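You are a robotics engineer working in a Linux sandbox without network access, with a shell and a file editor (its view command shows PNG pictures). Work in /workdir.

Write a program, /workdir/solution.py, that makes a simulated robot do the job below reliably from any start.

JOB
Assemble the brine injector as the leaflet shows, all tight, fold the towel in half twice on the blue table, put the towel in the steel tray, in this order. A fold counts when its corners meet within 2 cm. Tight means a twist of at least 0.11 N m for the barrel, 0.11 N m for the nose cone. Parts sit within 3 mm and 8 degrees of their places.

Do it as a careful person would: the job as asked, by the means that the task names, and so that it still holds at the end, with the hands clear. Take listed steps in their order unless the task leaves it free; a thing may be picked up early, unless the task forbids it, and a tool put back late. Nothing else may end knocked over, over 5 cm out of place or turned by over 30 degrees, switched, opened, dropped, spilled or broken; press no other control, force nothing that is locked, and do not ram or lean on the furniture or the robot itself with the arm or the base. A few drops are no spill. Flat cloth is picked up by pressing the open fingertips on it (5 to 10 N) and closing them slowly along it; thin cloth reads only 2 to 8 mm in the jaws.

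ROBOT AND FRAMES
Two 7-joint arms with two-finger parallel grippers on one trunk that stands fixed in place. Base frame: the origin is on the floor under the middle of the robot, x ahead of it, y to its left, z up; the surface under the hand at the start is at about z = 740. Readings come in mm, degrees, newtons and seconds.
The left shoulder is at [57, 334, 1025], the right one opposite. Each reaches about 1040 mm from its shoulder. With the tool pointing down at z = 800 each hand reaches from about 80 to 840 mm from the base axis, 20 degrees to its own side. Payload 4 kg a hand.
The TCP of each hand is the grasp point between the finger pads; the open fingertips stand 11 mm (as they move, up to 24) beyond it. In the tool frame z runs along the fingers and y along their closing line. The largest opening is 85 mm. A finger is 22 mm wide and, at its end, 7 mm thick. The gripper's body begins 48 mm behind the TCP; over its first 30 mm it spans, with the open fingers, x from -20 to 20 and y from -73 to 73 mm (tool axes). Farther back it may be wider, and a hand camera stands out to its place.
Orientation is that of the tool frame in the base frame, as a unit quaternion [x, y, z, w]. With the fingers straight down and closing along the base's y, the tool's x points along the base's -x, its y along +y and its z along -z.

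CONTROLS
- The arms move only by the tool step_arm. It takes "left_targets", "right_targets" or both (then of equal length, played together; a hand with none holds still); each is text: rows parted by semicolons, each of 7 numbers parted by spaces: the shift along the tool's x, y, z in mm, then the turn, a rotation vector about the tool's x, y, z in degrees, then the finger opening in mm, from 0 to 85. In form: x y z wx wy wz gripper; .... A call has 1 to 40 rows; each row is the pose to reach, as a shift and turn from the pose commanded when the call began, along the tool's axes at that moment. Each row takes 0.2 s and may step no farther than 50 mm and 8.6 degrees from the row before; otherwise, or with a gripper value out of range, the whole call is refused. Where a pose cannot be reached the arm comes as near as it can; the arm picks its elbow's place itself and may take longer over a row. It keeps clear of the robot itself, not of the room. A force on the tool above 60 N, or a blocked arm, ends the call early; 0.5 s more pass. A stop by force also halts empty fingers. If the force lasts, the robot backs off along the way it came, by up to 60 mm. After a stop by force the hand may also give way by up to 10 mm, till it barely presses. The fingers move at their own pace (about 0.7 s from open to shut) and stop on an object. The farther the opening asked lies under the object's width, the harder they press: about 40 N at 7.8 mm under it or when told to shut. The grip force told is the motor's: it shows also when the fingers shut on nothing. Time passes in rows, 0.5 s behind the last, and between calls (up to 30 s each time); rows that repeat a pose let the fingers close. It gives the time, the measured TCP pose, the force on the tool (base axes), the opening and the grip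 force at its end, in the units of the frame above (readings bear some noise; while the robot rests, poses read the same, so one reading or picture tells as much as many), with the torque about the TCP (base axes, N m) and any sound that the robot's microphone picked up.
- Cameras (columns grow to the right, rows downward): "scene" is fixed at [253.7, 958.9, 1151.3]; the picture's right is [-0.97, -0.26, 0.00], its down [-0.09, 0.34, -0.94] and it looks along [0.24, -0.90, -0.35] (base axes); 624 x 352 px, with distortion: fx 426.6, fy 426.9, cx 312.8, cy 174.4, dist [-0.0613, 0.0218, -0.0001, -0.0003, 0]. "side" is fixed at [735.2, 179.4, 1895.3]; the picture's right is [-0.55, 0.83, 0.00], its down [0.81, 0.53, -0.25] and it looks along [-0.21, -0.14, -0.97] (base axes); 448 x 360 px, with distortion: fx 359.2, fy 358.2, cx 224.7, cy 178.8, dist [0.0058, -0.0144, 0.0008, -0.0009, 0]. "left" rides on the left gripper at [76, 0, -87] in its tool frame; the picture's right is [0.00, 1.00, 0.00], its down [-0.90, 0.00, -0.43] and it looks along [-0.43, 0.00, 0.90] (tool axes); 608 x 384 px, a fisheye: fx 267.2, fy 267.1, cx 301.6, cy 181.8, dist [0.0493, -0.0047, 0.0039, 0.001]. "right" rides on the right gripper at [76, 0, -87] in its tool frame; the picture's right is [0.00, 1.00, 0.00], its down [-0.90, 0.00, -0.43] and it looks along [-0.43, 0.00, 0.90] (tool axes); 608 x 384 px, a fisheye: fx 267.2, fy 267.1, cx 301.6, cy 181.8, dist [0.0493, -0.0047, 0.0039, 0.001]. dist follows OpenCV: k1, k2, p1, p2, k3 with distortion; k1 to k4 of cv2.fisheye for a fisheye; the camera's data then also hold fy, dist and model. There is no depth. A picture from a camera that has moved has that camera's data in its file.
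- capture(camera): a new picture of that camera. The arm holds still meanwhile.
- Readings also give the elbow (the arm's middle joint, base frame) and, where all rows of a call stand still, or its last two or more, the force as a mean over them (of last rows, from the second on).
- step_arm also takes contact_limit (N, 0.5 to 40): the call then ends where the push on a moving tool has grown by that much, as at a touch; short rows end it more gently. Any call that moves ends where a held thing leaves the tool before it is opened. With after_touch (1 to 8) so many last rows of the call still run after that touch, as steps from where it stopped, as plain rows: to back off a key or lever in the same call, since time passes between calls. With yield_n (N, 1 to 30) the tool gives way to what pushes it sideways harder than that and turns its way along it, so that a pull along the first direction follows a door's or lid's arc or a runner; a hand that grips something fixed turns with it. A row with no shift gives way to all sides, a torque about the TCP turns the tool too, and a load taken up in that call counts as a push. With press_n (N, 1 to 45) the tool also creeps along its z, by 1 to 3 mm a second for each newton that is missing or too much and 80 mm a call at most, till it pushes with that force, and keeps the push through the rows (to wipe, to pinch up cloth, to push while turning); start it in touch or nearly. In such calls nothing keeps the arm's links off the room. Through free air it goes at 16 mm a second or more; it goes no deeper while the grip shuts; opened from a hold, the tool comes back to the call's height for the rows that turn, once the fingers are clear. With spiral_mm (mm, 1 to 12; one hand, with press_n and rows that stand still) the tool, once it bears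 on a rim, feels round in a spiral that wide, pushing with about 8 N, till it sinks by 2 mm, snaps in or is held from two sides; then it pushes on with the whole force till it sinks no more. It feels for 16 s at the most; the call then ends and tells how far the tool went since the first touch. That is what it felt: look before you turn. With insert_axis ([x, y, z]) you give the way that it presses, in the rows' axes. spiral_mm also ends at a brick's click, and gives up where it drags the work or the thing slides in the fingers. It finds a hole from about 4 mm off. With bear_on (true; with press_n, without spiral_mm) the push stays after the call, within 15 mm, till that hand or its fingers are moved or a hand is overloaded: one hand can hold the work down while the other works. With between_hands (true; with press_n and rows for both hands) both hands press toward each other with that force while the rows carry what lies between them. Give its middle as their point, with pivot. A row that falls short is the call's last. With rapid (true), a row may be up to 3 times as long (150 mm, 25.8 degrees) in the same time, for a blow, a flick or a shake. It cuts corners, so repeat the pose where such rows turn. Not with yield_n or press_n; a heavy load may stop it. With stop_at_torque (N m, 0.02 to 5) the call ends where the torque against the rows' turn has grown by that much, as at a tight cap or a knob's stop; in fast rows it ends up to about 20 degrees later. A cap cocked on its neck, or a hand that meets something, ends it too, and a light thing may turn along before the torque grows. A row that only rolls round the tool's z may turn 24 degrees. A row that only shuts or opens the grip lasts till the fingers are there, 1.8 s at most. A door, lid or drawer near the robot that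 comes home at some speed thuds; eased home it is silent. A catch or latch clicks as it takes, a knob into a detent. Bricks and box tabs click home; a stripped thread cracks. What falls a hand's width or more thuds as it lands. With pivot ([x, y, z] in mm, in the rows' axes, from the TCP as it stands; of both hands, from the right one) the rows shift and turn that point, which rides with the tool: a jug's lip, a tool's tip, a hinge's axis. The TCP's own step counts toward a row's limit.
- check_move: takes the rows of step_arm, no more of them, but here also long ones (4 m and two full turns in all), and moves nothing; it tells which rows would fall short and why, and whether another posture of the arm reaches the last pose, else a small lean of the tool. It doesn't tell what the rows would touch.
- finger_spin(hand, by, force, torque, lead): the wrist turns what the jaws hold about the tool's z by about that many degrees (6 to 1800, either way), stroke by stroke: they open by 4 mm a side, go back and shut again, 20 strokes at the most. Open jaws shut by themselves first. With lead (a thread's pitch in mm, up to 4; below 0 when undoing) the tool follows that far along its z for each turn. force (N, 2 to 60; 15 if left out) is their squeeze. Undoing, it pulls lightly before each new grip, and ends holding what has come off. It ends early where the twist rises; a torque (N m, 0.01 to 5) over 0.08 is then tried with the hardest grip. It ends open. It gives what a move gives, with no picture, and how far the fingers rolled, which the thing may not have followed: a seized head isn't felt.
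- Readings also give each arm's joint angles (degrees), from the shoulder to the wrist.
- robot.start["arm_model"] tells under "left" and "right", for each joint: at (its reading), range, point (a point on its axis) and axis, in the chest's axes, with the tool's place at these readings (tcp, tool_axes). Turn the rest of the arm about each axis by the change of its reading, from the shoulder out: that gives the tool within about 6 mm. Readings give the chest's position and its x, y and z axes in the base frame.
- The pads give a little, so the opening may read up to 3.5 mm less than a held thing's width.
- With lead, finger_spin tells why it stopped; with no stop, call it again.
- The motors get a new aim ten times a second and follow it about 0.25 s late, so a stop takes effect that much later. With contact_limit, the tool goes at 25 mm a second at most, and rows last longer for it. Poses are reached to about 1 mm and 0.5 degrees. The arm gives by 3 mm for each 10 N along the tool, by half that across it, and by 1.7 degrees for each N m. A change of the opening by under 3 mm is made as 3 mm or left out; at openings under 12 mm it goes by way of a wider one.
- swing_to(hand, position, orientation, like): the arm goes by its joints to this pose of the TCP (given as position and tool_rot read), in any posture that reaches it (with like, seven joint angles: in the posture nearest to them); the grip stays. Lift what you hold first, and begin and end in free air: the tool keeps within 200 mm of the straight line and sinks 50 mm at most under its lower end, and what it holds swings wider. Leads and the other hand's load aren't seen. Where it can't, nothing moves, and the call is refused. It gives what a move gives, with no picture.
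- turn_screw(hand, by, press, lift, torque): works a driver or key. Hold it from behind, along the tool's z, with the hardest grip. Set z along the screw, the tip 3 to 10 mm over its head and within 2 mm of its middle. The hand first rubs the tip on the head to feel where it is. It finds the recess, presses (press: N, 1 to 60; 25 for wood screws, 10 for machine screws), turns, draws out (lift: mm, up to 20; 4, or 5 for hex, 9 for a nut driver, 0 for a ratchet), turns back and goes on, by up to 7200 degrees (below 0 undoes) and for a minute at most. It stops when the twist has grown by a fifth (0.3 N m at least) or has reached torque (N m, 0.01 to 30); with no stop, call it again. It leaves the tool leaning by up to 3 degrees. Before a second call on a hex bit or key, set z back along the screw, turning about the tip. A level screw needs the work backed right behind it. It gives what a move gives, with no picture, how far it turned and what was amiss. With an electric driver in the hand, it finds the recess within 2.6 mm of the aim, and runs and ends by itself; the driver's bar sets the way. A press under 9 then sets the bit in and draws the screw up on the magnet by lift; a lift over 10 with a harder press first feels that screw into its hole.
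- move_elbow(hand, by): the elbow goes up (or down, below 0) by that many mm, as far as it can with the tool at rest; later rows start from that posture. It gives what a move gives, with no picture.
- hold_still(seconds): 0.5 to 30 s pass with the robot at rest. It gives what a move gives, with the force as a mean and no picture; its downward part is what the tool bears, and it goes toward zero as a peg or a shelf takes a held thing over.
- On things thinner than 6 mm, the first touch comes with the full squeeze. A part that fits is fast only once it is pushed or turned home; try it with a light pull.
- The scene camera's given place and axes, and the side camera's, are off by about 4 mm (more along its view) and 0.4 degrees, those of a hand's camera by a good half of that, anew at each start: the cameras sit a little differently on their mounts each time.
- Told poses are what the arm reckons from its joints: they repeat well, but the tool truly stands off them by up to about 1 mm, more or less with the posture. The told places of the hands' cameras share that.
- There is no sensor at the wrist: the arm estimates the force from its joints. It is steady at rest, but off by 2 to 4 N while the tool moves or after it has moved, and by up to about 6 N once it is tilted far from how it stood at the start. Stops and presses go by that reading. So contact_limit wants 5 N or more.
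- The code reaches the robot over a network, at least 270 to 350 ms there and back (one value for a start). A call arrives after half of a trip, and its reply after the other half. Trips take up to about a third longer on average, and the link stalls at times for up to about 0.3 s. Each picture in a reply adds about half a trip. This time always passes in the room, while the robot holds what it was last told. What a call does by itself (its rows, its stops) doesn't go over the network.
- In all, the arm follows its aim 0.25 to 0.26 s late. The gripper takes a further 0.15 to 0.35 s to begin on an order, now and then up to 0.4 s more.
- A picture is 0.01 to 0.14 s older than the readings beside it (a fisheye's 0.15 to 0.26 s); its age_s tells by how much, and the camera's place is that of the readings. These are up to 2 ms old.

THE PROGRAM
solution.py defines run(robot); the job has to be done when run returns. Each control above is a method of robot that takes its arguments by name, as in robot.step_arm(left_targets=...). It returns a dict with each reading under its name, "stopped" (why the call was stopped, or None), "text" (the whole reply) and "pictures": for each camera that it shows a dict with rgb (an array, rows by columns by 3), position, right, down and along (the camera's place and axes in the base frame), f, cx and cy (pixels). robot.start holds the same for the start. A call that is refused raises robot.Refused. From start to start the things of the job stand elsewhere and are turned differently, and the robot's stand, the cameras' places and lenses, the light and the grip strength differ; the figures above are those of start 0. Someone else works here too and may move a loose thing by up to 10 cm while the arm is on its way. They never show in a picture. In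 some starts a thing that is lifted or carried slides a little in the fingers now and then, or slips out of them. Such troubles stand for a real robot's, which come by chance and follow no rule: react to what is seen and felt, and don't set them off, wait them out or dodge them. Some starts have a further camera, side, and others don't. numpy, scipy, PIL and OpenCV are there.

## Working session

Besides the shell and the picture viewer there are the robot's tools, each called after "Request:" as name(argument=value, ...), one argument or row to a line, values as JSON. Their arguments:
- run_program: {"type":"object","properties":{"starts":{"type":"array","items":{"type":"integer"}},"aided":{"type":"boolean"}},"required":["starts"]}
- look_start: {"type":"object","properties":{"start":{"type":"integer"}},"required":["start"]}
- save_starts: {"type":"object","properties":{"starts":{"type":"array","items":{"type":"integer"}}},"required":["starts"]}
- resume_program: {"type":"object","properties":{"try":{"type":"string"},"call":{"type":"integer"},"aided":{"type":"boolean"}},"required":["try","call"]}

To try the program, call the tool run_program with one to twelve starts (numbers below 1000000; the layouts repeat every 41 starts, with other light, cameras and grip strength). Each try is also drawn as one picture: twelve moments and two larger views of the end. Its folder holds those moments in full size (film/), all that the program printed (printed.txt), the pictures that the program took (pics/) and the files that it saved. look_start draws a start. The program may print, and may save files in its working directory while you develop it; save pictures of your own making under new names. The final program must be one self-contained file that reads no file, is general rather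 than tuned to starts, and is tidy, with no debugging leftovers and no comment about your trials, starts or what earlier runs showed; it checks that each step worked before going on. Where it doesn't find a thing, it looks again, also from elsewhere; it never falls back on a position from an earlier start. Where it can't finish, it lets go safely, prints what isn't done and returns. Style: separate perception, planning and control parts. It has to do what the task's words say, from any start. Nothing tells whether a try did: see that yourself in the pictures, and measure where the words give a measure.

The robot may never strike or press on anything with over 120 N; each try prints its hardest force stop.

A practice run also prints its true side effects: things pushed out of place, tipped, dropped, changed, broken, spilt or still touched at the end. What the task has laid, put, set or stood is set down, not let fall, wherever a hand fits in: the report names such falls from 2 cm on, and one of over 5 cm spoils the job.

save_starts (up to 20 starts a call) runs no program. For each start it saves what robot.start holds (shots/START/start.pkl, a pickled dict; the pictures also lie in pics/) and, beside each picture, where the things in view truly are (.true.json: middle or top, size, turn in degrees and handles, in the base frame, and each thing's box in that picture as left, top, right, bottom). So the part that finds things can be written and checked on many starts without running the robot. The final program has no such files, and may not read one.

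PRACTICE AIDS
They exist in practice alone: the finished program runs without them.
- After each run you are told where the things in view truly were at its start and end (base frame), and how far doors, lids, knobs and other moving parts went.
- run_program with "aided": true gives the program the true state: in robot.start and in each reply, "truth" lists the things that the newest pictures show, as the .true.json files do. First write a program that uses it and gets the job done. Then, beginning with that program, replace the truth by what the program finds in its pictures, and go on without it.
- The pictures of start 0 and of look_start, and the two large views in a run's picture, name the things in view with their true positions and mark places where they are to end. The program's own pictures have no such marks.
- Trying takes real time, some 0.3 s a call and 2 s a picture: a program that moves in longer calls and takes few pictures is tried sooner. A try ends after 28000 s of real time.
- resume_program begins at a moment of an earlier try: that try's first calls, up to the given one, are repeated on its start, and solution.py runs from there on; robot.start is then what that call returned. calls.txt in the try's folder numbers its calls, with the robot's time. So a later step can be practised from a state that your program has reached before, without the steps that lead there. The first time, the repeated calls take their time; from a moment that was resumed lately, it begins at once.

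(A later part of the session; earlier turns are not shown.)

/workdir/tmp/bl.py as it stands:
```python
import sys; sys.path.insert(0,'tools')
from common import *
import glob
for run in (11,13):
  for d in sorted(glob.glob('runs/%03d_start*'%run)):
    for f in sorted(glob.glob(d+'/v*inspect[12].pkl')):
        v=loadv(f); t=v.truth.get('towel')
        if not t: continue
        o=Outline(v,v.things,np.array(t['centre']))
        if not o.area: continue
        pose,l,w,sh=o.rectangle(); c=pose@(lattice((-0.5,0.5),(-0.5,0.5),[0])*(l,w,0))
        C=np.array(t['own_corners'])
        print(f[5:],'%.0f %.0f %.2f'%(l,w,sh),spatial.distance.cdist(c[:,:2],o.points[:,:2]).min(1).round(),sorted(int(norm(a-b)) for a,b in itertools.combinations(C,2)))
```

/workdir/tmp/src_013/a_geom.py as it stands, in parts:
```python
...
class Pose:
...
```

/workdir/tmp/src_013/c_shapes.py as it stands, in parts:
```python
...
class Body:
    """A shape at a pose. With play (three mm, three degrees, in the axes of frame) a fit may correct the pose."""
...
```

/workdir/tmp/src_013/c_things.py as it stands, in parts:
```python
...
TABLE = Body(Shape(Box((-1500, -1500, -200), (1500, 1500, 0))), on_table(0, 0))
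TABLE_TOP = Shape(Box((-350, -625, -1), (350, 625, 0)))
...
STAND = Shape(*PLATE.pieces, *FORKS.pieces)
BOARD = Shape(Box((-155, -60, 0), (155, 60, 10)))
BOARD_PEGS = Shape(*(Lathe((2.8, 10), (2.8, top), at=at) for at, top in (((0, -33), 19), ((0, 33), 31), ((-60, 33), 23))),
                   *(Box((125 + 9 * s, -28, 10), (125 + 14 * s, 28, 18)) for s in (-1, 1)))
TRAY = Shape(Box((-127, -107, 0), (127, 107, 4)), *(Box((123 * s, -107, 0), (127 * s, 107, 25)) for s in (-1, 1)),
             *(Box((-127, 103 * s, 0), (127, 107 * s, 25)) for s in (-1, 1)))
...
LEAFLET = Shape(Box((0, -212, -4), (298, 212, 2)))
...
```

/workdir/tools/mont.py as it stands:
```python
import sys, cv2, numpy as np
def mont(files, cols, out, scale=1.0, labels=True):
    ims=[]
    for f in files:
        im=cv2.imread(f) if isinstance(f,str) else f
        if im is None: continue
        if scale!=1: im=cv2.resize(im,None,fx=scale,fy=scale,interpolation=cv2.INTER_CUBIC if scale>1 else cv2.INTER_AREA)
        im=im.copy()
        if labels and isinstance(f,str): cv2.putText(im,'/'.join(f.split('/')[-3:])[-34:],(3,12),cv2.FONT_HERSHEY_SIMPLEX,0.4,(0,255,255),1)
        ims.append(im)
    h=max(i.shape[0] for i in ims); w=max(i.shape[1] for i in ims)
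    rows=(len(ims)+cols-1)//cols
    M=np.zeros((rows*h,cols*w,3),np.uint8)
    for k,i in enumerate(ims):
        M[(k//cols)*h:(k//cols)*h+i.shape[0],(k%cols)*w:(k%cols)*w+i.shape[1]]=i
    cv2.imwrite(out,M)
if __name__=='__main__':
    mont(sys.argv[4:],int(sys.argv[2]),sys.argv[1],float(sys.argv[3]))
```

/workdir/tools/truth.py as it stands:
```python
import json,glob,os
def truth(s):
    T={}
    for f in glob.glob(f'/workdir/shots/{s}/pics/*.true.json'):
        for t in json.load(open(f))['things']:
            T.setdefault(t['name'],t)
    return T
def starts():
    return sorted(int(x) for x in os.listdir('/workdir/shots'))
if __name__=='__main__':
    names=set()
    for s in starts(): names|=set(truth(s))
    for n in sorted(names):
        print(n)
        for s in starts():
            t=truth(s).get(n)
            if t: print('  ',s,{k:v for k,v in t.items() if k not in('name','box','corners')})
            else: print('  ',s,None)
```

```bash
cd /workdir && sed -n 60,120p tools/common.py; cat tmp/co.py | head -30
```

```text
    for p,e,t in zip(pts,s.edges,s.trust):
        q=((p-lo+0.5)*scale-0.5).round().astype(int); cv2.circle(im,tuple(map(int,q)),1,(0,0,255),-1)
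        if t>0.3: q=((e-lo+0.5)*scale-0.5).round().astype(int); cv2.circle(im,tuple(map(int,q)),1,(0,255,0),-1)
    return im
def tune(build,d,free,reach=(4,3,2,1.5,1.5),verbose=True):
    """build(d) -> list of lists of sightings. Coordinate search on dims."""
    d=np.array(d,float)
    def cost(dd,r):
        num=den=0
        for S in build(dd):
            fit(S,(r,r))
            for s in S:
                e=s.linearise()[0]; num+=(s.trust*np.exp(-0.5*(e/(0.45*r))**2)).sum(); den+=len(e)
        return -num/den
    for r in reach:
        h=0.17*r
        for i in free:
            e=np.zeros(len(d)); e[i]=h
            a,b,c=cost(d-e,r),cost(d,r),cost(d+e,r)
            cur=a-2*b+c
            st=np.clip(0.5*(a-c)/cur,-1.5,1.5) if cur>1e-5 else (np.sign(a-c) if abs(a-c)>1e-3 else 0)
            d=d+st*e
        if verbose: print(r,d,round(cost(d,r),3),flush=True)
    return d
def true_body(t):
    shape=PART[t['name']].shape
    R=turn(Z,t['yaw']+(90 if t['name'] in('plunger','winged cap') else 0))@turn(Y,t['tilt'])
    p=resting(PART[t['name']],t['centre'],R,max(740,t['foot_top_z'][0])); q=Pose(np.array(t['centre'])-R@shape.middle,R)
    return PART[t['name']].at(p if abs(p.p[2]-q.p[2])<1.1 else q)
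PART={p.name:p for p in PARTS}
def true_scene(s):
    T=truth(s); t=np.array(T['blue table']['top']); th={'table':TABLE}
    th['table top']=Body(TABLE_TOP,Pose(t)); th['stand']=Body(STAND,Pose(t+[-50,245,0]))
    if 'drying board' in T: b=T['drying board']; th['board']=Body(BOARD,on_table(*b['centre'][:2],b['yaw']+90))
    if 'tray' in T: b=T['tray']; th['tray']=Body(TRAY,on_table(*b['top'][:2],b['yaw']))
    if 'leaflet' in T:
        l=T['leaflet']; R=turn(Z,wrap(l['yaw']+90,180)); th['leaflet']=Body(LEAFLET,Pose(vec(*l['centre'][:2],740)-R@vec(96,0,0),R@LEAFLET_LEAN))
    for n in PART:
        if n in T: th[n]=true_body(T[n])
    return th
def show_outline(o,c,half=200,size=390,truth=None):
    s=size/(2*half); im=np.ascontiguousarray(gam(rectify(o.view,vec(c[0]+half,c[1]+half,742),-Y,-X,2*half,2*half,s),0.8)[:size,:size,::-1])
    q=lambda p:(int((c[1]+half-p[1])*s),int((c[0]+half-p[0])*s))
    for i in range(0,len(o.points),3): cv2.circle(im,q(o.points[i]),1,(255,0,0) if o.free[i] else (0,0,0),-1)
    for w,col in zip(o.weaves,((0,200,0),(255,0,255),(0,200,255))):
        for p in w.points: cv2.circle(im,q(p),3,col,-1)
    if o.weaves:
        w=o.weaves[0]; f=w.frame(vec(0,0)); cv2.line(im,q(f[0]),q(f[0]+2*f[1]),(0,0,0),2); cv2.circle(im,q(f[0]),5,(0,0,0),2)
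        label(im,'%dx%d c%d h%s'%(*w.last+1,len(w.cells),' '.join('%.1f'%h for h in w.hems.ravel())),size-6)
    for k in truth or []: cv2.drawMarker(im,q(k),(0,0,0),0,8); cv2.putText(im,'%d'%(k[2]-740),(q(k)[0]+4,q(k)[1]-3),0,0.4,(0,0,0))
    return im
def sheet(ims,cols,f='tmp/a.png'):
    ims=list(ims); ims+=[np.zeros_like(ims[0])]*(-len(ims)%cols); cv2.imwrite('/workdir/'+f,np.vstack([np.hstack(ims[i:i+cols]) for i in range(0,len(ims),cols)]))
import sys; sys.path.insert(0,'tools')
from common import *
shapes={'table top':TABLE_TOP,'stand':STAND,'board':BOARD,'tray':TRAY,'leaflet':LEAFLET}
def outlines():
    out=[]
    for f in sorted(glob.glob('runs/01[013-9]_start*/v*inspect0*')):
        v=loadv(f)
        if 'towel' not in v.truth: continue
        t=v.truth['towel']; c=vec(*t['centre'][:2],740)
        th={k:Body(shapes[k],Pose(*p)) for k,p in v.data['things'].items() if k in shapes}
        o=Outline(v,th,c); o.file=f; o.t=t; o.things=th
        if o.area: out.append(o)
    return out
def corners(self):
    count, found = len(self.points), []
    local = lattice(*[np.arange(4.0, 36, 2)] * 2)
    pattern = (np.abs(local - CELL.mean() / 2).min(1) < 5.5) * 1.0
    for i in range(0, count, 2):
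        sides = [self.points[(i + sign * np.arange(5, 26)) % count] for sign in (1, -1)]
        ways = np.array([unit(side[11:].mean(0) - side[:10].mean(0)) for side in sides])
        if np.cross(*ways)[2] > 0.8:
            vertex = sides[0].mean(0) + ways[0] * np.cross(sides[1].mean(0) - sides[0].mean(0), ways[1])[2] / np.cross(*ways)[2]
            red = self.value("stripe", (vertex + local @ ways)[None])[0]
            bend = max(np.abs(np.cross(side - vertex, way)[:, 2]).mean() for side, way in zip(sides, ways))
            found.append((unit(red - red.mean()) @ unit(pattern - pattern.mean()), bend, np.cross(*ways)[2], norm(vertex-self.points[i]), vertex, ways))
    return found
if __name__=='__main__':
    O=outlines(); rows=[]; nvis=0
    for o in O:
        t0=time.time(); F=corners(o); C=np.array(o.t['own_corners'])
```

```bash
cd /workdir && cat >> tools/common.py <<'EOF'
SHAPES={'table top':TABLE_TOP,'stand':STAND,'board':BOARD,'tray':TRAY,'leaflet':LEAFLET,'pegs':BOARD_PEGS}
def things_of(v): return {'table':TABLE,**{k:Body(SHAPES[k],Pose(*p)) for k,p in v.data['things'].items() if k in SHAPES}}
EOF
sed -i 's/v.things/things_of(v)/' tmp/bl.py && python tmp/bl.py
```

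```text
011_start2/v017_right_inspect1.pkl 362 153 1.00 [12.  1.  9.  1.] [6, 14, 348, 349, 357, 358]
011_start2/v024_right_inspect1.pkl 349 151 1.00 [8. 2. 6. 7.] [9, 32, 338, 338, 341, 342]
011_start7/v011_right_inspect1.pkl 302 184 1.00 [1. 5. 0. 5.] [3, 6, 294, 296, 297, 299]
011_start7/v018_right_inspect1.pkl 298 183 1.00 [9. 8. 9. 3.] [9, 16, 278, 279, 291, 292]
011_start8/v017_right_inspect1.pkl 301 183 0.86 [4. 5. 0. 5.] [4, 9, 293, 295, 295, 297]
011_start8/v022_right_inspect2.pkl 250 176 0.79 [10. 15. 76.  4.] [66, 122, 123, 155, 217, 257]
013_start12/v020_right_inspect1.pkl 359 151 0.96 [ 2. 17.  1.  6.] [13, 13, 344, 347, 355, 358]
013_start12/v025_right_inspect2.pkl 183 154 1.00 [12.  1.  4.  4.] [11, 14, 22, 25, 25, 27]
013_start12/v030_right_inspect2.pkl 154 148 0.93 [ 1. 18.  1. 17.] [10, 14, 14, 18, 18, 23]
013_start2/v015_right_inspect1.pkl 361 148 0.99 [ 1.  5.  3. 16.] [4, 24, 336, 337, 354, 355]
013_start2/v016_right_inspect1.pkl 361 148 0.99 [ 2.  5.  3. 16.] [4, 24, 336, 337, 354, 355]
013_start2/v017_right_inspect1.pkl 361 148 0.99 [ 2.  5.  2. 17.] [4, 24, 336, 337, 354, 355]
013_start2/v018_right_inspect1.pkl 361 148 0.99 [ 2.  5.  3. 16.] [4, 24, 336, 337, 354, 355]
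013_start2/v019_right_inspect1.pkl 361 148 0.99 [ 1.  5.  2. 16.] [4, 24, 336, 337, 354, 355]
013_start2/v020_right_inspect1.pkl 361 148 0.99 [ 2.  4.  3. 16.] [4, 24, 336, 337, 354, 355]
013_start2/v021_right_inspect1.pkl 361 148 0.99 [ 1.  5.  3. 16.] [4, 24, 336, 337, 354, 355]
013_start2/v026_right_inspect2.pkl 185 149 1.00 [ 4. 10.  6.  2.] [6, 25, 25, 28, 41, 44]
013_start2/v031_right_inspect2.pkl 146 138 0.92 [12.  1.  7.  1.] [6, 14, 31, 33, 35, 39]
013_start8/v009_right_inspect1.pkl 365 147 0.98 [1. 4. 6. 3.] [3, 64, 351, 352, 354, 355]
013_start8/v014_right_inspect2.pkl 195 151 1.00 [ 5. 11.  4.  9.] [16, 21, 36, 64, 68, 70]
013_start8/v019_right_inspect2.pkl 177 151 0.98 [13. 17. 16.  4.] [13, 54, 63, 64, 71, 73]
```

```bash
cd /workdir && cat src/k_assembly.py
```

```text
# ---------------------------------------------------------------------------
# Control: the injector
# ---------------------------------------------------------------------------

class Assembly:
    """Builds the injector part by part. The left hand works; the right one lends its camera."""

    HOVER = 9.0  # over its mouth, where a held part is looked at
    TORQUE, LEAD = 0.2, 1.5

    def __init__(self, rig, scout):
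        self.rig, self.scout, self.things = rig, scout, rig.things
        self.hand, self.helper = rig.arms
        self.loose = list(PARTS)

    def run(self):
        for part in PARTS:
            if level_under(self.things[part.name].middle, self.things) > TABLE_Z + 11:
                self.persist(part, "aside")
        for part in PARTS:
            self.persist(part, "seat")
            self.loose.remove(part)

    def persist(self, part, aim):
        """Move things till this part has been put on its seat, or aside."""
        for _ in range(14):
            try:
                step = self.approach(part, aim == "seat")
                self.carry_out(step)
                if (step.part, step.kind) == (part, aim):
                    return
            except Trouble as trouble:
                if any(arm.load for arm in self.rig.arms):
                    raise
                print(f"At the {part.name}: {trouble}")
                if isinstance(trouble, Bump):
                    self.rig.let_go()
        raise Failure(f"the {part.name} could not be fitted")

    def reach(self, arm, stop, opening, ahead):
        """Go to a (pose, joints); the helper gives way where it has to, its camera still turned to the stand."""
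        poses, costs = self.rig.aside(self.rig.other(arm), stop[0].p)
        if arm is self.hand:
            places = lattice((-60, -120), (-300, -380, -460), (210, 280), (-75, -90, -105, -120))
            poses = [Pose(self.things["stand"].pose.p + place[:3], down(place[3], -65)) for place in places] + poses
            costs = np.append(np.abs(places - places[1]).sum(1) / 150, costs + 5)
        self.rig.lead(arm, [stop], opening, (poses, costs), ahead, stay=True)

    def next_step(self, part, final):
        for missing in self.loose:
            if missing.name not in self.things:
                self.scout.hunt(missing, self.hand.pose.p)
        for arm in self.rig.arms:
            step = plan_step(self.rig.planner, arm, part, self.loose, final and arm is self.hand)
            if step:
                return step
        self.scout.reconsider(part, self.hand)
        raise Trouble(f"no hand can get at the {part.name}")

    def approach(self, part, final):
        """Plan the next step, and bring the hand in front of what it is to move, as just seen."""
        near_views = {}
        for attempt in range(6):
            step = self.next_step(part, final)
            threaded = threaded_by(step.part, step.pick.part, self.things["stand"]) > 5
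            if step.part not in near_views and not threaded:
                near_views[step.part] = self.scout.close_look(step.arm, step.part, step.pick.back)
            self.reach(step.arm, step.pick.stops[1], step.pick.opening, step.pick.stops)
            if threaded:
                return step
            if not self.scout.confirm(step.part, [near_views[step.part], self.rig.look(step.arm)]):
                del near_views[step.part]
                continue
            planned, step.pick.part = step.pick.part, matched(step.part, step.pick.part, self.things[step.part.name].pose)
            middles = [pose @ step.part.shape.middle for pose in (planned, step.pick.part)]
            if norm(middles[1] - middles[0]) < 3.5 + attempt / 2 and planned.gap(step.pick.part)[1] < 7 + 3 * attempt:
                return step
        raise Trouble(f"the {part.name} does not stay in its place")

    def carry_out(self, step):
        if step.kind == "push":
            return self.push_along(step)
        self.take(step)
        try:
            return self.fit(step.part, step.place) if step.kind == "seat" else self.set_down(step, step.place)
        except Trouble:
            if step.arm.load:
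                rest = self.access_now(step.arm, step.pick.hold, rest_station(self.rig.planner, step.arm, step.part))
                self.set_down(step, rest or step.pick)
            raise

    def push_along(self, step):
        rig, arm, shift = self.rig, step.arm, step.place.part.p - step.pick.part.p
        if rig.creep(arm, step.pick.tool) and norm(arm.pose.p - step.pick.tool.p) > 3:
            rig.line(arm, step.pick.back, step=10)
            raise Trouble(f"the fingers did not get behind the {step.part.name}")
        rig.feel(arm, arm.pose.shifted(shift + 4 * unit(shift)), 2.5, 12)
        self.things[step.part.name] = step.part.at(step.place.part)
        clear = arm.pose.shifted(-3 * unit(shift))
        rig.line(arm, clear, clear.shifted(step.place.lift * Z), step=10)

    def take(self, step):
        rig, arm, pick = self.rig, step.arm, step.pick
        if norm(arm.pose.p - pick.back.p) > 2:
            rig.line(arm, pick.back, rest=0)
        if not rig.creep(arm, pick.tool) or norm(arm.pose.p - pick.tool.p) < 3:
            rig.set_opening(arm, 0)
            if -4 < arm.width - pick.hold.width < 3:
                del self.things[step.part.name]
                arm.load = step.part.at(pick.hold.tool.inverse())
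                rig.line(arm, arm.pose.shifted(pick.lift * Z), step=8, rest=0)
                return
        self.release(arm, pick)
        raise Trouble(f"the hand got no hold of the {step.part.name}")

    def release(self, arm, access):
        arm.load = None
        self.rig.set_opening(arm, access.opening, 4)
        self.rig.line(arm, arm.pose @ Pose(-access.hold.backoff * Z), step=10)

    def set_down(self, step, place):
        self.reach(step.arm, place.stops[2], 0, place.stops)
        self.rig.creep(step.arm, place.tool.shifted(-5 * Z), 12)
        self.things[step.part.name] = step.part.at(place.part)
        self.release(step.arm, place)

    @staticmethod
    def access_now(arm, hold, station):
        """The access to a station with the hold that the hand truly has, or None."""
        accesses, _ = plan_transfer([dataclasses.replace(hold, tool=arm.load.pose.inverse())], [station])
        return accesses and accesses[0]

    def watch_places(self, part, place, variety):
        """Poses from which the helper sees a part enter, as square to the working hand's view as can be."""
        held = place.part.shifted((part.depth + self.HOVER) * Z)
        tool = held @ place.hold.tool
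        places = lattice((235, 275, 320), range(-165, -14, 15), (-85, -72, -60, -45))
        poses = [viewpoint(held.p, distance, down(*angles), 15) for distance, *angles in places]
        points = held.p + np.concatenate([5 * Lathe.CIRCLE[::12] + level * Z for level in (-18, -9, 0, 5)])
        screens = [Body(hand_shape(place.hold.width), tool), self.things["stand"], self.things["leaflet"]]
        own = unit((tool @ CAMERA.p - held.p) * [1, 1, 0])
        costs = [8 * unseen(points, pose, screens) + 5 * (unit((pose.p - held.p) * [1, 1, 0]) @ own) ** 2 for pose in poses]
        return poses, costs + places @ vec(1 / 50, 0, 1 / 30) + variety * self.rig.chance.random(len(poses))

    def stand_views(self, part, pose):
        return StandViews([self.rig.look(arm) for arm in self.rig.arms], self.things, part, pose)

    def fit(self, part, place):
        """Put the held part on its seat and make it fast."""
        rig, hand, clicks = self.rig, self.hand, self.rig.clicks
        for attempt in range(4 - 2 * part.sheer):
            rig.lead(hand, place.stops[2:], 0, self.watch_places(part, place, attempt), place.stops)
            seat = seat_pose(part, self.things["stand"])
            with contextlib.suppress(Slip):
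                mouth = self.line_up(part, place)
                if mouth is None:
                    place = self.access_now(hand, place.hold, seat_station(rig.planner, hand, part))
                    if place is None:
                        raise Trouble(f"the {part.name} has slid too far in the fingers")
                    continue
                seat = mouth.shifted((part.seat - part.entry) * Z)
                if not self.insert(part, mouth):
                    continue
                if part.joint == "push":
                    self.press(clicks)
            break
        else:
            raise Trouble(f"the {part.name} does not go on")
        slipped = hand.load is None
        self.release(hand, place)
        if part.joint == "loose" or (slipped and rig.clicks == clicks):
            self.check(part, seat)
        if part.joint == "screw":
            self.screw(part, seat)
        if part.joint == "push" and rig.clicks == clicks:
            self.press_down(part, seat, clicks)
        if part.joint != "loose":
            body, support = self.stand_views(part, seat).seated(seat)
            self.things[part.name] = part.at(body.pose if support > 0.3 else seat)

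    def bring(self, pose, step, limit=6.0):
        """Move the held part to a pose; tells whether something was touched on the way."""
        return self.rig.feel(self.hand, pose @ self.hand.load.pose.inverse(), step, limit)

    def held_pose(self):
        return self.hand.pose @ self.hand.load.pose

    def line_up(self, part, place):
        """Bring the held part close over what takes it. Returns the pose in which it enters, or None if it has slid."""
        hand, mouth = self.hand, place.part.shifted(part.depth * Z)
        for _ in range(3):
            if self.bring(mouth.shifted(self.HOVER * Z), 5, 8):
                self.rig.line(hand, hand.pose.shifted(self.HOVER * Z))
            seen = self.stand_views(part, self.held_pose())
            held = seen.held(self.held_pose(), hand.pose)
            hand.load, mouth = part.at(hand.pose.inverse() @ held.pose), Pose(seen.mouth(), mouth.R)
            if max(place.hold.tool.gap(hand.load.pose.inverse())) > 5:
                return None
            if norm((mouth.p - held.pose.p)[:2]) < 2.5 and mouth.gap(held.pose)[1] < 2.5:
                break
        return mouth

    def insert(self, part, mouth):
        """Lower the held part through its mouth on to its seat; tells whether it got there. If not, it is lifted out."""
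        home = mouth.p[2] - part.depth + (9 if part.slide else 4.5)
        legs = [(5.5, 1.5), (2.5, 1.5), (-5, 1), (17 - part.depth, 4), (-part.depth - 10 * (not part.slide), 1.2)]
        while legs and mouth:
            goal, step = mouth.shifted(legs[0][0] * Z), legs[0][1]
            if goal.p[2] > self.held_pose().p[2] - 1 or not self.bring(goal, step, 5.5 + step / 2):
                del legs[0]
            elif self.held_pose().p[2] < home:
                break
            else:
                rim, mouth = mouth, self.feel_for_way(part, mouth)
        if self.held_pose().p[2] < home:
            return True
        self.rig.line(self.hand, self.hand.pose.shifted(((mouth or rim).p[2] + self.HOVER - self.held_pose().p[2]) * Z), step=5)
        return False

    def feel_for_way(self, part, mouth):
        """Get the held part past where it has caught. Returns the mouth as it was felt, or None."""
        rig, hand, caught = self.rig, self.hand, self.held_pose().p[2]
        if not part.probes:
            rig.play({hand: [(hand.aim, 0)] * 2}, press_n=8, spiral_mm=3.5, insert_axis=(-hand.pose.R[2]).tolist())
            return Pose(vec(*self.held_pose().p[:2], mouth.p[2]), mouth.R) if self.held_pose().p[2] < caught - 2 else None
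        for probe in part.probes:
            tried = mouth.shifted(self.things["stand"].pose.R @ vec(*probe, 0))
            tool = tried.shifted((caught - mouth.p[2]) * Z) @ hand.load.pose.inverse()
            rig.line(hand, hand.aim.shifted(2.5 * Z), tool.shifted(2.5 * Z), step=3, rest=0)
            rig.feel(hand, tool.shifted(-7 * Z), 1.2)
            if self.held_pose().p[2] < caught - 3.5:
                return tried
        return None

    def press(self, clicks):
        """Press down ever harder till a click is heard, or the hand sinks without one."""
        start = self.hand.pose.p[2]
        for stroke in (10, 4, 4, 4, 3):
            if self.rig.clicks > clicks or self.hand.pose.p[2] < start - 6:
                return
            self.rig.line(self.hand, self.hand.aim.shifted(-stroke * Z), step=1.2, rest=0, contact_limit=30)

    def press_down(self, part, seat, clicks):
        """Press a part home with the fingertips on it."""
        self.things[part.name] = part.at(seat)
        access = plan_press(self.rig.planner, self.hand, part, seat)
        if access:
            self.reach(self.hand, access.stops[2], access.hold.width, access.stops)
            self.rig.creep(self.hand, access.tool.shifted(-8 * Z), 18)
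            self.press(clicks)
            self.rig.line(self.hand, access.over, step=8)
            self.rig.line(self.hand, access.over)
        if self.rig.clicks == clicks:
            self.check(part, seat)
            print(f"The {part.name} is on its seat, but it did not click")

    def screw(self, part, seat):
        """Take a part that sits on its thread from above, and turn it till it is tight."""
        rig, hand = self.rig, self.hand
        self.things[part.name] = part.at(seat.shifted(2 * Z))
        access, turned = plan_spin(rig.planner, hand, part, self.things[part.name].pose), 0.0
        if access is None:
            raise Failure(f"the hand can't get over the {part.name}")
        rolls = [(access.tool @ Pose(np.zeros(3), turn(Z, roll)), access.joints[0]) for roll in range(0, 360, 45)]
        rig.lead(hand, access.stops[1:2], access.opening, self.watch_places(part, access, 0), rolls, stay=True)
        rig.creep(hand, access.tool)
        for _ in range(7):
            rolled, stopped = self.spin(max(900 - turned, 90), self.TORQUE)
            turned += rolled
            if stopped and turned < 300:
                self.spin(-turned - 120, 0.5)
                turned = 0.0
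            elif rolled < 20 if stopped else turned > 860:
                break
        rig.line(hand, hand.pose.shifted(access.hold.backoff * Z).turned(from_rotvec(access.lean)), step=10)
        if not stopped or not turned:
            if part.either_way_up:
                part.ends_known, self.things[part.name] = True, part.at(upended(part, seat))
            raise Trouble(f"the thread of the {part.name} does not take")

    def spin(self, angle, torque):
        """Turn what lies between the fingers. Returns by how much, and whether the twist rose to this torque."""
        stopped = self.rig.call("finger_spin", hand=self.hand.name, by=angle, force=20, torque=torque, lead=math.copysign(self.LEAD, angle))
        self.hand.opening, self.hand.aim = min(self.hand.width, 85), self.hand.pose
        return float(re.search(r"fingers rolled: -?([\d.]+)", self.rig.reply["text"])[1]), "twist" in str(stopped)

    def check(self, part, seat):
        """See that a part lies on its seat; in doubt, look again from nearer by."""
        self.things[part.name] = part.at(seat)
        for closer in (False, True):
            views = [self.scout.close_look(self.hand, part, self.hand.pose) if closer else self.rig.look(self.hand)]
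            body, support = StandViews(views + [self.rig.look(self.helper)], self.things, part, seat).seated(seat)
            if support > 0.33 and body.pose.p[2] < seat.p[2] + (3 if part.joint == "loose" else 5):
                self.things[part.name] = part.at(body.pose)
                return
        self.things[part.name] = part.at(body.pose)
        if support <= 0.33:
            del self.things[part.name]
        raise Trouble(f"the {part.name} is not on its seat")
```

```bash
cd /workdir && cat src/g_parts.py src/f_furniture.py
```

```text
# ---------------------------------------------------------------------------
# Perception: the parts
# ---------------------------------------------------------------------------

def known_edges(view, bodies):
    """How far the edges of these bodies' boxes account for each of the view's edges."""
    drawn = np.zeros(view.edges.shape, np.uint8)
    for body, piece in ((body, piece) for body in bodies for piece in body.shape.pieces if isinstance(piece, Box)):
        for i, j in ((i, i | bit) for i in range(8) for bit in (1, 2, 4) if not i & bit):
            points = body.pose @ np.linspace(piece.vertices[i], piece.vertices[j], 2 + int(body.shape.extent / 30))
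            for a, b in itertools.pairwise(view.project(points)):
                if norm(b - a) < 200:
                    cv2.line(drawn[(round(bearing(b - a) / 30) + 3) % 6], np.int32(a + 0.5), np.int32(b + 0.5), 1, 5)
    return (drawn | np.roll(drawn, 1, 0) | np.roll(drawn, -1, 0)) * np.float32(0.85)


class Evidence:
    """What one view says for and against a part at each pixel, given the other things that are known."""

    def __init__(self, view, part, things):
        self.view, self.part = view, part
        others = {name: body for name, body in things.items() if name not in ("table", "table top", "board", part.name)}
        self.hiding = [*view.hiding, *(body for name, body in others.items() if name != "towel")]
        taken = view.silhouette([body for name, body in others.items() if name in PART_NAMED], 1) | ~view.open_to_view
        stand = view.silhouette([things["stand"]], 1)
        cluttered = view.silhouette([others[name] for name in ("towel", "leaflet", "tray") if name in others], 2)
        self.edges = view.edges * np.float32(view.open_to_view)
        if part.colour in GREYS:
            cluttered |= ~view.silhouette([things["table top"]])
            self.edges = self.edges * (1 - known_edges(view, [things[name] for name in ("stand", "board", "table top")]))
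            self.edges *= np.where(taken | cluttered, np.float32(0.25), np.float32(1))
        self.regions = {}
        for colour in {piece.colour or part.colour for piece in part.pieces}:
            region = 2 * (self.shine(stand) if colour == "steel" else view.likeness(colour)) - 1
            doubtful = cluttered if colour in GREYS else (cluttered | stand) & (region < 0)
            self.regions[colour] = np.where(taken | doubtful, np.float32(-0.1), region)

    def shine(self, stand):
        """Steel is grey or full of glints; against the stand it is the cooler of the two."""
        warmth = self.view.tint[..., 0] - self.view.tint[..., 1]
        cooler = under(warmth, np.median(warmth[stand]) - 0.045, 0.03) if stand.any() else 0
        grey = self.view.likeness("steel") * np.where(stand, np.maximum(cooler, 0.4), 1)
        return np.float32(np.maximum(grey, over(cv2.GaussianBlur(self.edges.max(0), (0, 0), 2.5), 0.65, 0.12)))

    def scores(self, R, middles):
        """How well the part, turned as R, fits with its middle at each of these nearby points."""
        shape, view, centre = self.part.shape, self.view, middles.mean(0)
        pose = Pose(centre - R @ shape.middle, R)
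        points, outwards, owners = outline(shape, pose, view.pose.p, spacing=shape.extent / 8)
        rim = view.project(points)
        normals = units(view.project(points + outwards) - rim)
        shifts = (view.project(middles) - view.project(centre))[:, None]
        height, width = view.light.shape

        def cells(pixels):
            moved = np.rint(pixels + shifts).astype(int)
            return np.clip(moved[..., 1], 0, height - 1), np.clip(moved[..., 0], 0, width - 1)

        directions = np.rint(np.degrees(np.arctan2(normals[:, 1], normals[:, 0])) / 30).astype(int) % 6
        total = self.edges[(directions, *cells(rim))].sum(1)
        for i, piece in enumerate(shape.pieces):
            region, own = self.regions[piece.colour or self.part.colour], owners == i
            core = (rim[own] + view.project(pose @ piece.vertices.mean(0))) / 2
            total += (region[cells(rim[own] - 1.6 * normals[own])] + region[cells(core)]).sum(1) / 2
            total -= np.maximum(region[cells(rim[own] + 2.2 * normals[own])], 0).sum(1)
        return total / (2 * max(len(rim), 1))


def ends_agree(part, body, view, hiding):
    """Above zero where a part with a blind hole shows a dark end and a full end where it should."""
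    agreement = 0.0
    for end, side in ((0, -1), (body.shape.height, 1)):
        spots = body.pose @ (end * Z + 0.45 * part.bore * Lathe.CIRCLE[::6])
        facing = side * body.axis @ unit(view.pose.p - spots[0])
        if part.bore and facing > 0.2 and not hidden(spots, view.pose.p, hiding).any():
            own = view.light[view.silhouette([body])]
            brightness = sample(view.light, view.project(spots[None])).mean() / np.percentile(own, 60) if len(own) else 0.7
            agreement += side * np.clip((brightness - 0.68) / 0.2, -1, 1) * min(facing / 0.6, 1) ** 2
    return agreement


def upended(part, pose):
    return pose @ Pose(part.shape.height * Z, turn(Y, 180))


def match(evidence, body, reaches):
    """Fit a part's body to the views within its play; returns how well they then bear it out."""
    support = fit([Sighting(e.view, body, hiding=e.hiding, spacing=max(1.0, body.shape.extent / 22)) for e in evidence], reaches)
    return 0.4 * support + np.mean([0.6 * e.scores(body.pose.R, body.middle[None])[0]
                                    + 0.12 * ends_agree(e.part, body, e.view, e.hiding) for e in evidence])


def lies_of(part):
    """The ways in which a part may be turned where it rests, each with how unusual that is."""
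    length = part.shape.extent
    lies = []
    for tilt in (0, 25, 50, 75, 90, 105, 130, 155, 180)[:5 if part.either_way_up else 9]:
        if (part.wings and tilt not in (0, 90, 180)) or (length > 20 and part is not CONE and tilt in (25, 50, 130, 155)):
            continue
        step = 360 if tilt in (0, 180) and not part.wings else 12 if length > 20 and tilt in (0, 75, 90, 105, 180) else 30
        span = 180 if (part.wings and tilt != 90) or (part.either_way_up and tilt == 90) else 360
        lies += [(turn(Z, yaw) @ turn(Y, tilt), 0.03 * (tilt % 90 > 0) + 0.02 * (tilt > 110)) for yaw in range(0, span, step)]
    return lies


def level_under(point, things):
    """The height of what a thing at this point rests on."""
    tops = [things[name].pose.p[2] + things[name].shape.pieces[0].high[2] for name in ("board", "stand", "tray") if name in things
            and things[name].shape.pieces[0].distance(things[name].pose.inverse() @ vec(*point[:2], TABLE_Z + 2)) < 0]
    return max(tops, default=TABLE_Z)


def resting(part, middle, R, level):
    """The pose of a part turned as R, its middle over a point, its lowest point on a level."""
    lowest = ((part.shape.vertices - part.shape.middle) @ R[2]).min()
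    return Pose(vec(*middle[:2], level - lowest) - R @ part.shape.middle, R)


def recognise(part, views, spot, things, reach):
    """The part as it best fits the pictures within reach of a spot, and its score."""
    views = [view for view in views if sample(np.float32(view.open_to_view), view.project(spot[None, None]))[0, 0] > 0.5]
    views = sorted(views, key=lambda view: norm(view.pose.p - spot))[:3]
    if not views:
        return None, 0.0
    evidence = [Evidence(view, part, things) for view in views]
    props = [body for name, body in things.items() if name not in ("table top", "towel", "pegs", part.name)]
    offsets = lattice(*[spaced(-reach, reach, max(2, reach / 11))] * 2, (0, 11))
    guesses = []
    for R, oddness in lies_of(part):
        middles = resting(part, spot, R, TABLE_Z) @ part.shape.middle + offsets
        scores = np.mean([e.scores(R, middles) for e in evidence], axis=0) - oddness
        guesses.append((scores.max(), Pose(middles[scores.argmax()] - R @ part.shape.middle, R)))
    guesses.sort(key=lambda guess: -guess[0])

    def footing(body):
        """How far a body is from what bears it, and whether it leans with nothing under its upper half."""
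        points = body.pose @ part.shape.samples(6)
        heights = np.min([thing.distance(points) for thing in props], axis=0)
        feet = (points[heights < max(heights.min(), 0) + 3] - body.middle) @ unit(body.axis * [1, 1, 0])
        return heights.min(), abs(wrap(angle_between(body.axis, Z), 90)) > 14 and not feet.min() - 1 < 0 < feet.max() + 1

    def judged(pose, play):
        body = part.at(pose, play)
        score = match(evidence, body, (5, 3, 2, 1.5))
        gap, falling = footing(body)
        toppled = part.shape.height < 35 and not part.either_way_up and body.axis[2] < 0.5
        return score - 0.03 * max(abs(gap) - 2, 0) - 0.04 * toppled - 0.15 * falling, body

    starts, results = [], []
    for rough, pose in guesses:
        if len(starts) < 4 and rough > guesses[0][0] - 0.15 and all(angle_between(pose.R[:, 2], s.R[:, 2]) > 40 for s in starts):
            starts.append(pose)
    if part.name in things and norm((things[part.name].middle - spot)[:2]) < reach:
        starts.append(things[part.name].pose)
    for pose in starts:
        score, body = judged(pose, (5, 5, 4, 12, 12, 12))
        results.append((score - 0.025, body))
        tilt = angle_between(body.axis, Z)
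        if abs(wrap(tilt, 90)) < 15:
            upright = round(tilt / 90) != 1
            R = align(body.axis, Z * np.sign(body.axis[2]) if upright else body.axis * [1, 1, 0]) @ body.pose.R
            results.append(judged(resting(part, body.middle, R, level_under(body.middle, things)), (5, 5, 0.3, 0, 0, 12)))
    score, body = max(results, key=lambda result: result[0])
    sight, gap = unit(unit(body.middle - views[0].pose.p) - Z), footing(body)[0]
    return part.at(body.pose.shifted(sight * gap * (0 < gap < 5))), score


def likely_spots(part, views, things, count=6):
    """Places on the table where the pictures show a patch of the part's colour."""
    def shown(view):
        return np.maximum(Evidence(view, part, things).regions[part.colour], 0) * ~view.silhouette([things["leaflet"]], 12)

    top = TopView(views, shown, TABLE_Z + 14, step=3.0)
    inside = np.abs(things["table top"].pose.inverse() @ top.points) < TABLE_TOP.vertices.max(0) + (-9, -9, 99)
    patches, girth = np.nan_to_num(top.values) * inside.all(-1), np.ptp(part.pieces[0].vertices, axis=0).min()
    strength = ndimage.gaussian_filter(patches, girth / 8) - 0.8 * ndimage.gaussian_filter(patches, part.shape.extent / 2)
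    spots = []
    while len(spots) < count and strength.max() > 0.07:
        peak = top.points[np.unravel_index(strength.argmax(), strength.shape)]
        near = np.linalg.norm(top.points - peak, axis=-1) < 1.4 * part.shape.extent + 8
        spots.append(np.average(top.points[near], axis=0, weights=np.maximum(strength[near], 1e-4) ** 2))
        strength[near] = 0
    return spots


def search(part, views, things, doubt):
    """The best match for the part anywhere on the table, and its score less the doubt of its place."""
    spots = [things["board"].pose @ vec(*side * vec(*part.holder), 20) for side in (1, -1) if part.holder]
    spots += likely_spots(part, views, things)
    if part.colour == "steel":
        spots += [things["stand"].pose @ vec(x, y, 20) for x in (-45, 5) for y in (-30, 30)]
    best = None, 0.0
    for spot in spots:
        body, score = recognise(part, views, spot, things, 14 + 0.4 * part.shape.extent)
        remoteness = max(min(norm(view.pose.p - spot) for view in views) - 380, 0) / 800
        if body:
            best = max(best, (body, score - remoteness - doubt(body)), key=lambda found: found[1])
        if best[1] > 0.62:
            break
    return best


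class StandViews:
    """Pictures of the stand from the working hand and the helping hand, their cameras set right by what is known there."""

    def __init__(self, views, things, part, pose):
        self.part, stand, bearer = part, things["stand"], things[part.bearer]
        self.target = stand if bearer is stand else bearer.at(bearer.pose, (0.6, 0.6, 0.8, 0.15, 0.15, 0))
        cover = Body(Shape(*(Box(piece.vertices.min(0) - 1.5, piece.vertices.max(0) + 1.5) for piece in part.pieces)), pose)
        self.cameras = list(zip(views[::-1], (loose_mount(1.5, 0.2), loose_mount(0.7, 0.1))))
        self.others = [body for name, body in things.items() if name not in ("table", "table top", "board", part.name)]
        self.known = [Sighting(view, body, mount, [*view.hiding, cover, *(b for b in self.others if b is not own)], spacing, weight)
                      for view, mount in self.cameras
                      for body, own, spacing, weight in ((self.target, bearer, 1.0, 1.0), (stand, stand, 3.0, 0.15))]
        fit(self.known, (7, 5, 3, 2))

    def mouth(self):
        """Where the part's lower end first meets what takes it."""
        part = self.part
        return self.target.pose @ (vec(part.place, 0, part.entry) if part.bearer == "stand" else self.target.shape.height * Z)

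    def sightings(self, body, steady=False):
        return [Sighting(view, body, Body(None, mount.pose, frame=mount.frame) if steady else mount, [*view.hiding, *self.others], 0.8)
                for view, mount in self.cameras]

    def best_fit(self, guesses, reaches):
        """Of these (body, doubt) the one that fits best, moved on to its outline, and its support less its doubt."""
        return max(((body, fit(self.sightings(body, True), reaches) - doubt) for body, doubt in guesses), key=lambda found: found[1])

    def held(self, pose, tool):
        """The held part near the pose that it should have. It may have slid or swung between the pads."""
        part, pads = self.part, tool @ Pose(12 * Z)
        if part.sheer:
            return part.at(pose)
        body, support = self.best_fit([(part.at(pose, (2, 0.5, 2, 0.3, 0.45, 0.45), pads), 0)], (3.5, 2.5, 2, 1.5))
        if support < 0.62:
            slides = [pads @ Pose(vec(x, 0, z), turn(Y, swing)) @ pads.inverse() for x, z, swing in itertools.chain(
                lattice((-5, 0, 5), (-5, 0, 5, 10), [0]), lattice([0], (0, 6), (-30, -20, -10, 10, 20, 30)))]
            slid = self.best_fit([(part.at(slide @ pose, (3, 0.5, 3, 0.3, 2, 0.6), pads), 0.1) for slide in slides], (6, 4, 2.5, 1.5))
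            body, support = max((body, support), slid, key=lambda found: found[1])
        if support < 0.27:
            return part.at(pose)
        fit(self.known + self.sightings(body), (2, 1.5))
        wrong_way = sum(ends_agree(part, body, view, view.hiding) for view, _ in self.cameras) < -0.6
        return part.at(upended(part, body.pose)) if wrong_way else body

    def seated(self, pose):
        """The part on the stand at or above this pose, and its support."""
        guesses = [(self.part.at(pose.shifted(rise * Z), (0.7, 0.7, 3, 0.2, 0.2, 1)), rise / 150) for rise in (0, 5, 10)]
        return self.best_fit(guesses, (4, 2.5, 2, 1.5))


# ---------------------------------------------------------------------------
# Perception: the large things
# ---------------------------------------------------------------------------

class TopView:
    """The pictures' values laid out on a level grid over the work place; NaN where no picture shows it."""

    LOW, HIGH = vec(0, -950), vec(1300, 950)

    def __init__(self, views, values, z=TABLE_Z, step=4.0):
        self.step = step
        self.points = np.stack(np.meshgrid(*(np.arange(a, b, step) for a, b in zip(self.LOW, self.HIGH)), [z],
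                                           indexing="ij"), -1)[:, :, 0]
        total, weights = 0, 0
        for view in views:
            pixels = view.project(self.points)
            weight = (sample(np.float32(view.open_to_view), pixels) > 0.9) * view.shows(pixels) / (
                (self.points - view.pose.p) ** 2).sum(-1) ** 2
            total, weights = total + weight * sample(values(view), pixels), weights + weight
        self.values = np.where(weights > 0, total / np.maximum(weights, 1e-30), np.nan)

    def at(self, points):
        cells = np.clip(np.rint((points[..., :2] - self.LOW) / self.step), 0, np.array(self.values.shape) - 1).astype(int)
        return self.values[cells[..., 0], cells[..., 1]]


def frame_points(low, high, z, count=5):
    """Points along the sides of a level rectangle."""
    grid = lattice(*np.linspace(low, high, count).T, [z])
    return grid[(np.isclose(grid[:, :2], low) | np.isclose(grid[:, :2], high)).any(1)]


def locate(views, marks, yaws):
    """The pose on the table at which each (colour, points, sign) of the marks best agrees with the pictures."""
    layers = [(TopView(views, lambda view: sign * (2 * view.likeness(colour) - 1), TABLE_Z + z), points[points[:, 2] == z],
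               len(points)) for colour, points, sign in marks for z in np.unique(points[:, 2])]

    def best(spots, yaws):
        scores = np.array([sum(np.nansum(top.at(spots[:, None] + points @ turn(Z, yaw).T), 1) / count
                               for top, points, count in layers) for yaw in yaws]) / len(marks)
        i, j = np.unravel_index(scores.argmax(), scores.shape)
        return spots[j], yaws[i], scores[i, j]

    spot, yaw, _ = best(lattice(np.arange(250, 1050, 12), np.arange(-700, 700, 12), [0]), yaws)
    for reach in (24, 8):
        spot, yaw, score = best(spot + lattice(*[np.linspace(-reach, reach, 13)] * 2, [0]), yaw + np.linspace(-reach, reach, 9) / 4)
    return on_table(*spot[:2], yaw), score


def locate_slab(views, colour, low, high, z, yaws):
    """A rectangular thing that lies on the blue table."""
    low, high = vec(*low), vec(*high)
    inside = np.concatenate([frame_points(low + 7, high - 7, z, 7), frame_points(low + 25, high - 25, z, 4)])
    return locate(views, [(colour, inside, 1), ("blue", inside, -1), (colour, frame_points(low - 9, high + 9, z, 7), -1),
                          ("blue", frame_points(low - 14, high + 14, z, 7), 1)], yaws)


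def locate_table(views):
    half = vec(350, 625)
    return locate(views, [("blue", frame_points(8 - half, half - 8, 0, 15), 1),
                          ("blue", frame_points(-8 - half, half + 8, 0, 15), -1)], np.arange(-8, 9, 2))


def locate_leaflet(views):
    sheet = lattice([8, 30, 80, 140], np.linspace(-200, 200, 11), [0])
    beside = np.concatenate([lattice([-12], np.linspace(-200, 200, 11), [0]), lattice([10, 30, 50], (-222, 222), [0])])
    sheet, beside = (np.round(points @ LEAFLET_LEAN.T) for points in (sheet, beside))
    return locate(views, [("white", sheet, 1), ("blue", sheet, -1), ("blue", beside * [1, 1, 0] + np.maximum(beside, 0) * Z, 1)],
                  np.arange(-45, 46, 5))


def refine(body, views, play, hiding=(), reaches=(7, 5, 3, 2)):
    """The body moved on to its outline in the pictures, and how well they bear it out."""
    body = body.at(body.pose, play)
    support = fit([Sighting(view, body, hiding=[*view.hiding, *hiding], spacing=max(1.3, body.shape.extent / 30))
                   for view in views], reaches)
    return body.at(body.pose), support


def find_stand(views, hiding=()):
    plate, score = locate_slab(views, "white", (-55, -55), (55, 55), 12, np.arange(-45, 45, 9))
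    options = [Body(STAND, plate @ Pose(np.zeros(3), turn(Z, yaw)) @ Pose(15 * X), colour="white") for yaw in (0, 90, 180, 270)]
    return max((refine(body, views, (8, 8, 0, 0, 0, 5), hiding) for body in options), key=lambda found: found[1])[0], score


def heap_round(points, height):
    """The towel as a heap over these points of the table."""
    ring = cv2.approxPolyDP(cv2.convexHull(np.float32(points[:, :2])), 3, True)[:, 0]
    middle = (ring.min(0) + ring.max(0)) / 2
    return Body(Shape(Heap(np.pad(ring - middle, ((0, 0), (0, 1))), height)), on_table(*middle))


def find_towel(views, things):
    """The towel, by its red stripes on white, or None."""
    views = [view.without(things["leaflet"], things["stand"]) for view in views]
    stripe, white = (TopView(views, lambda view: view.likeness(colour), TABLE_Z + 12) for colour in ("stripe", "white"))
    layers = [np.uint8(np.nan_to_num(top.values) > 0.45) for top in (stripe, white)]
    checked = (layers[0] | layers[1]) & cv2.dilate(layers[0], disc(5)) & cv2.dilate(layers[1], disc(3))
    checked = cv2.morphologyEx(checked & (things["table top"].distance(stripe.points) < 30), cv2.MORPH_CLOSE, disc(2))
    labels, count = ndimage.label(cv2.morphologyEx(checked, cv2.MORPH_OPEN, disc(2)))
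    sizes = ndimage.sum(layers[0], labels, range(1, count + 1))
    return heap_round(stripe.points[labels == 1 + sizes.argmax()], 55) if count and sizes.max() > 100 else None


def find_board(views):
    board, score = locate_slab(views, "wood", (-155, -60), (155, 60), 10, np.arange(-90, 90, 5))
    return refine(Body(BOARD, board, colour="wood"), views, (8, 8, 0, 0, 0, 3))[0], score


def find_tray(views):
    tray, score = locate_slab(views, "white", (-127, -107), (127, 107), 20, np.arange(-90, 90, 6))
    return refine(Body(TRAY, tray, colour="steel"), views, (8, 8, 0, 0, 0, 3))[0], score


def find_furniture(views):
    """The large things by name, each with the score of its match."""
    table, score = locate_table(views)
    found = {"table top": (refine(Body(TABLE_TOP, table, colour="blue"), views, (15, 15, 0, 0, 0, 2))[0], score),
             "board": find_board(views), "tray": find_tray(views)}
    leaflet, score = locate_leaflet([view.without(found["tray"][0]) for view in views])
    found["leaflet"] = Body(LEAFLET, leaflet @ Pose(np.zeros(3), LEAFLET_LEAN)), score
    found["stand"] = find_stand([view.without(found["tray"][0], found["leaflet"][0]) for view in views])
    return found
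```

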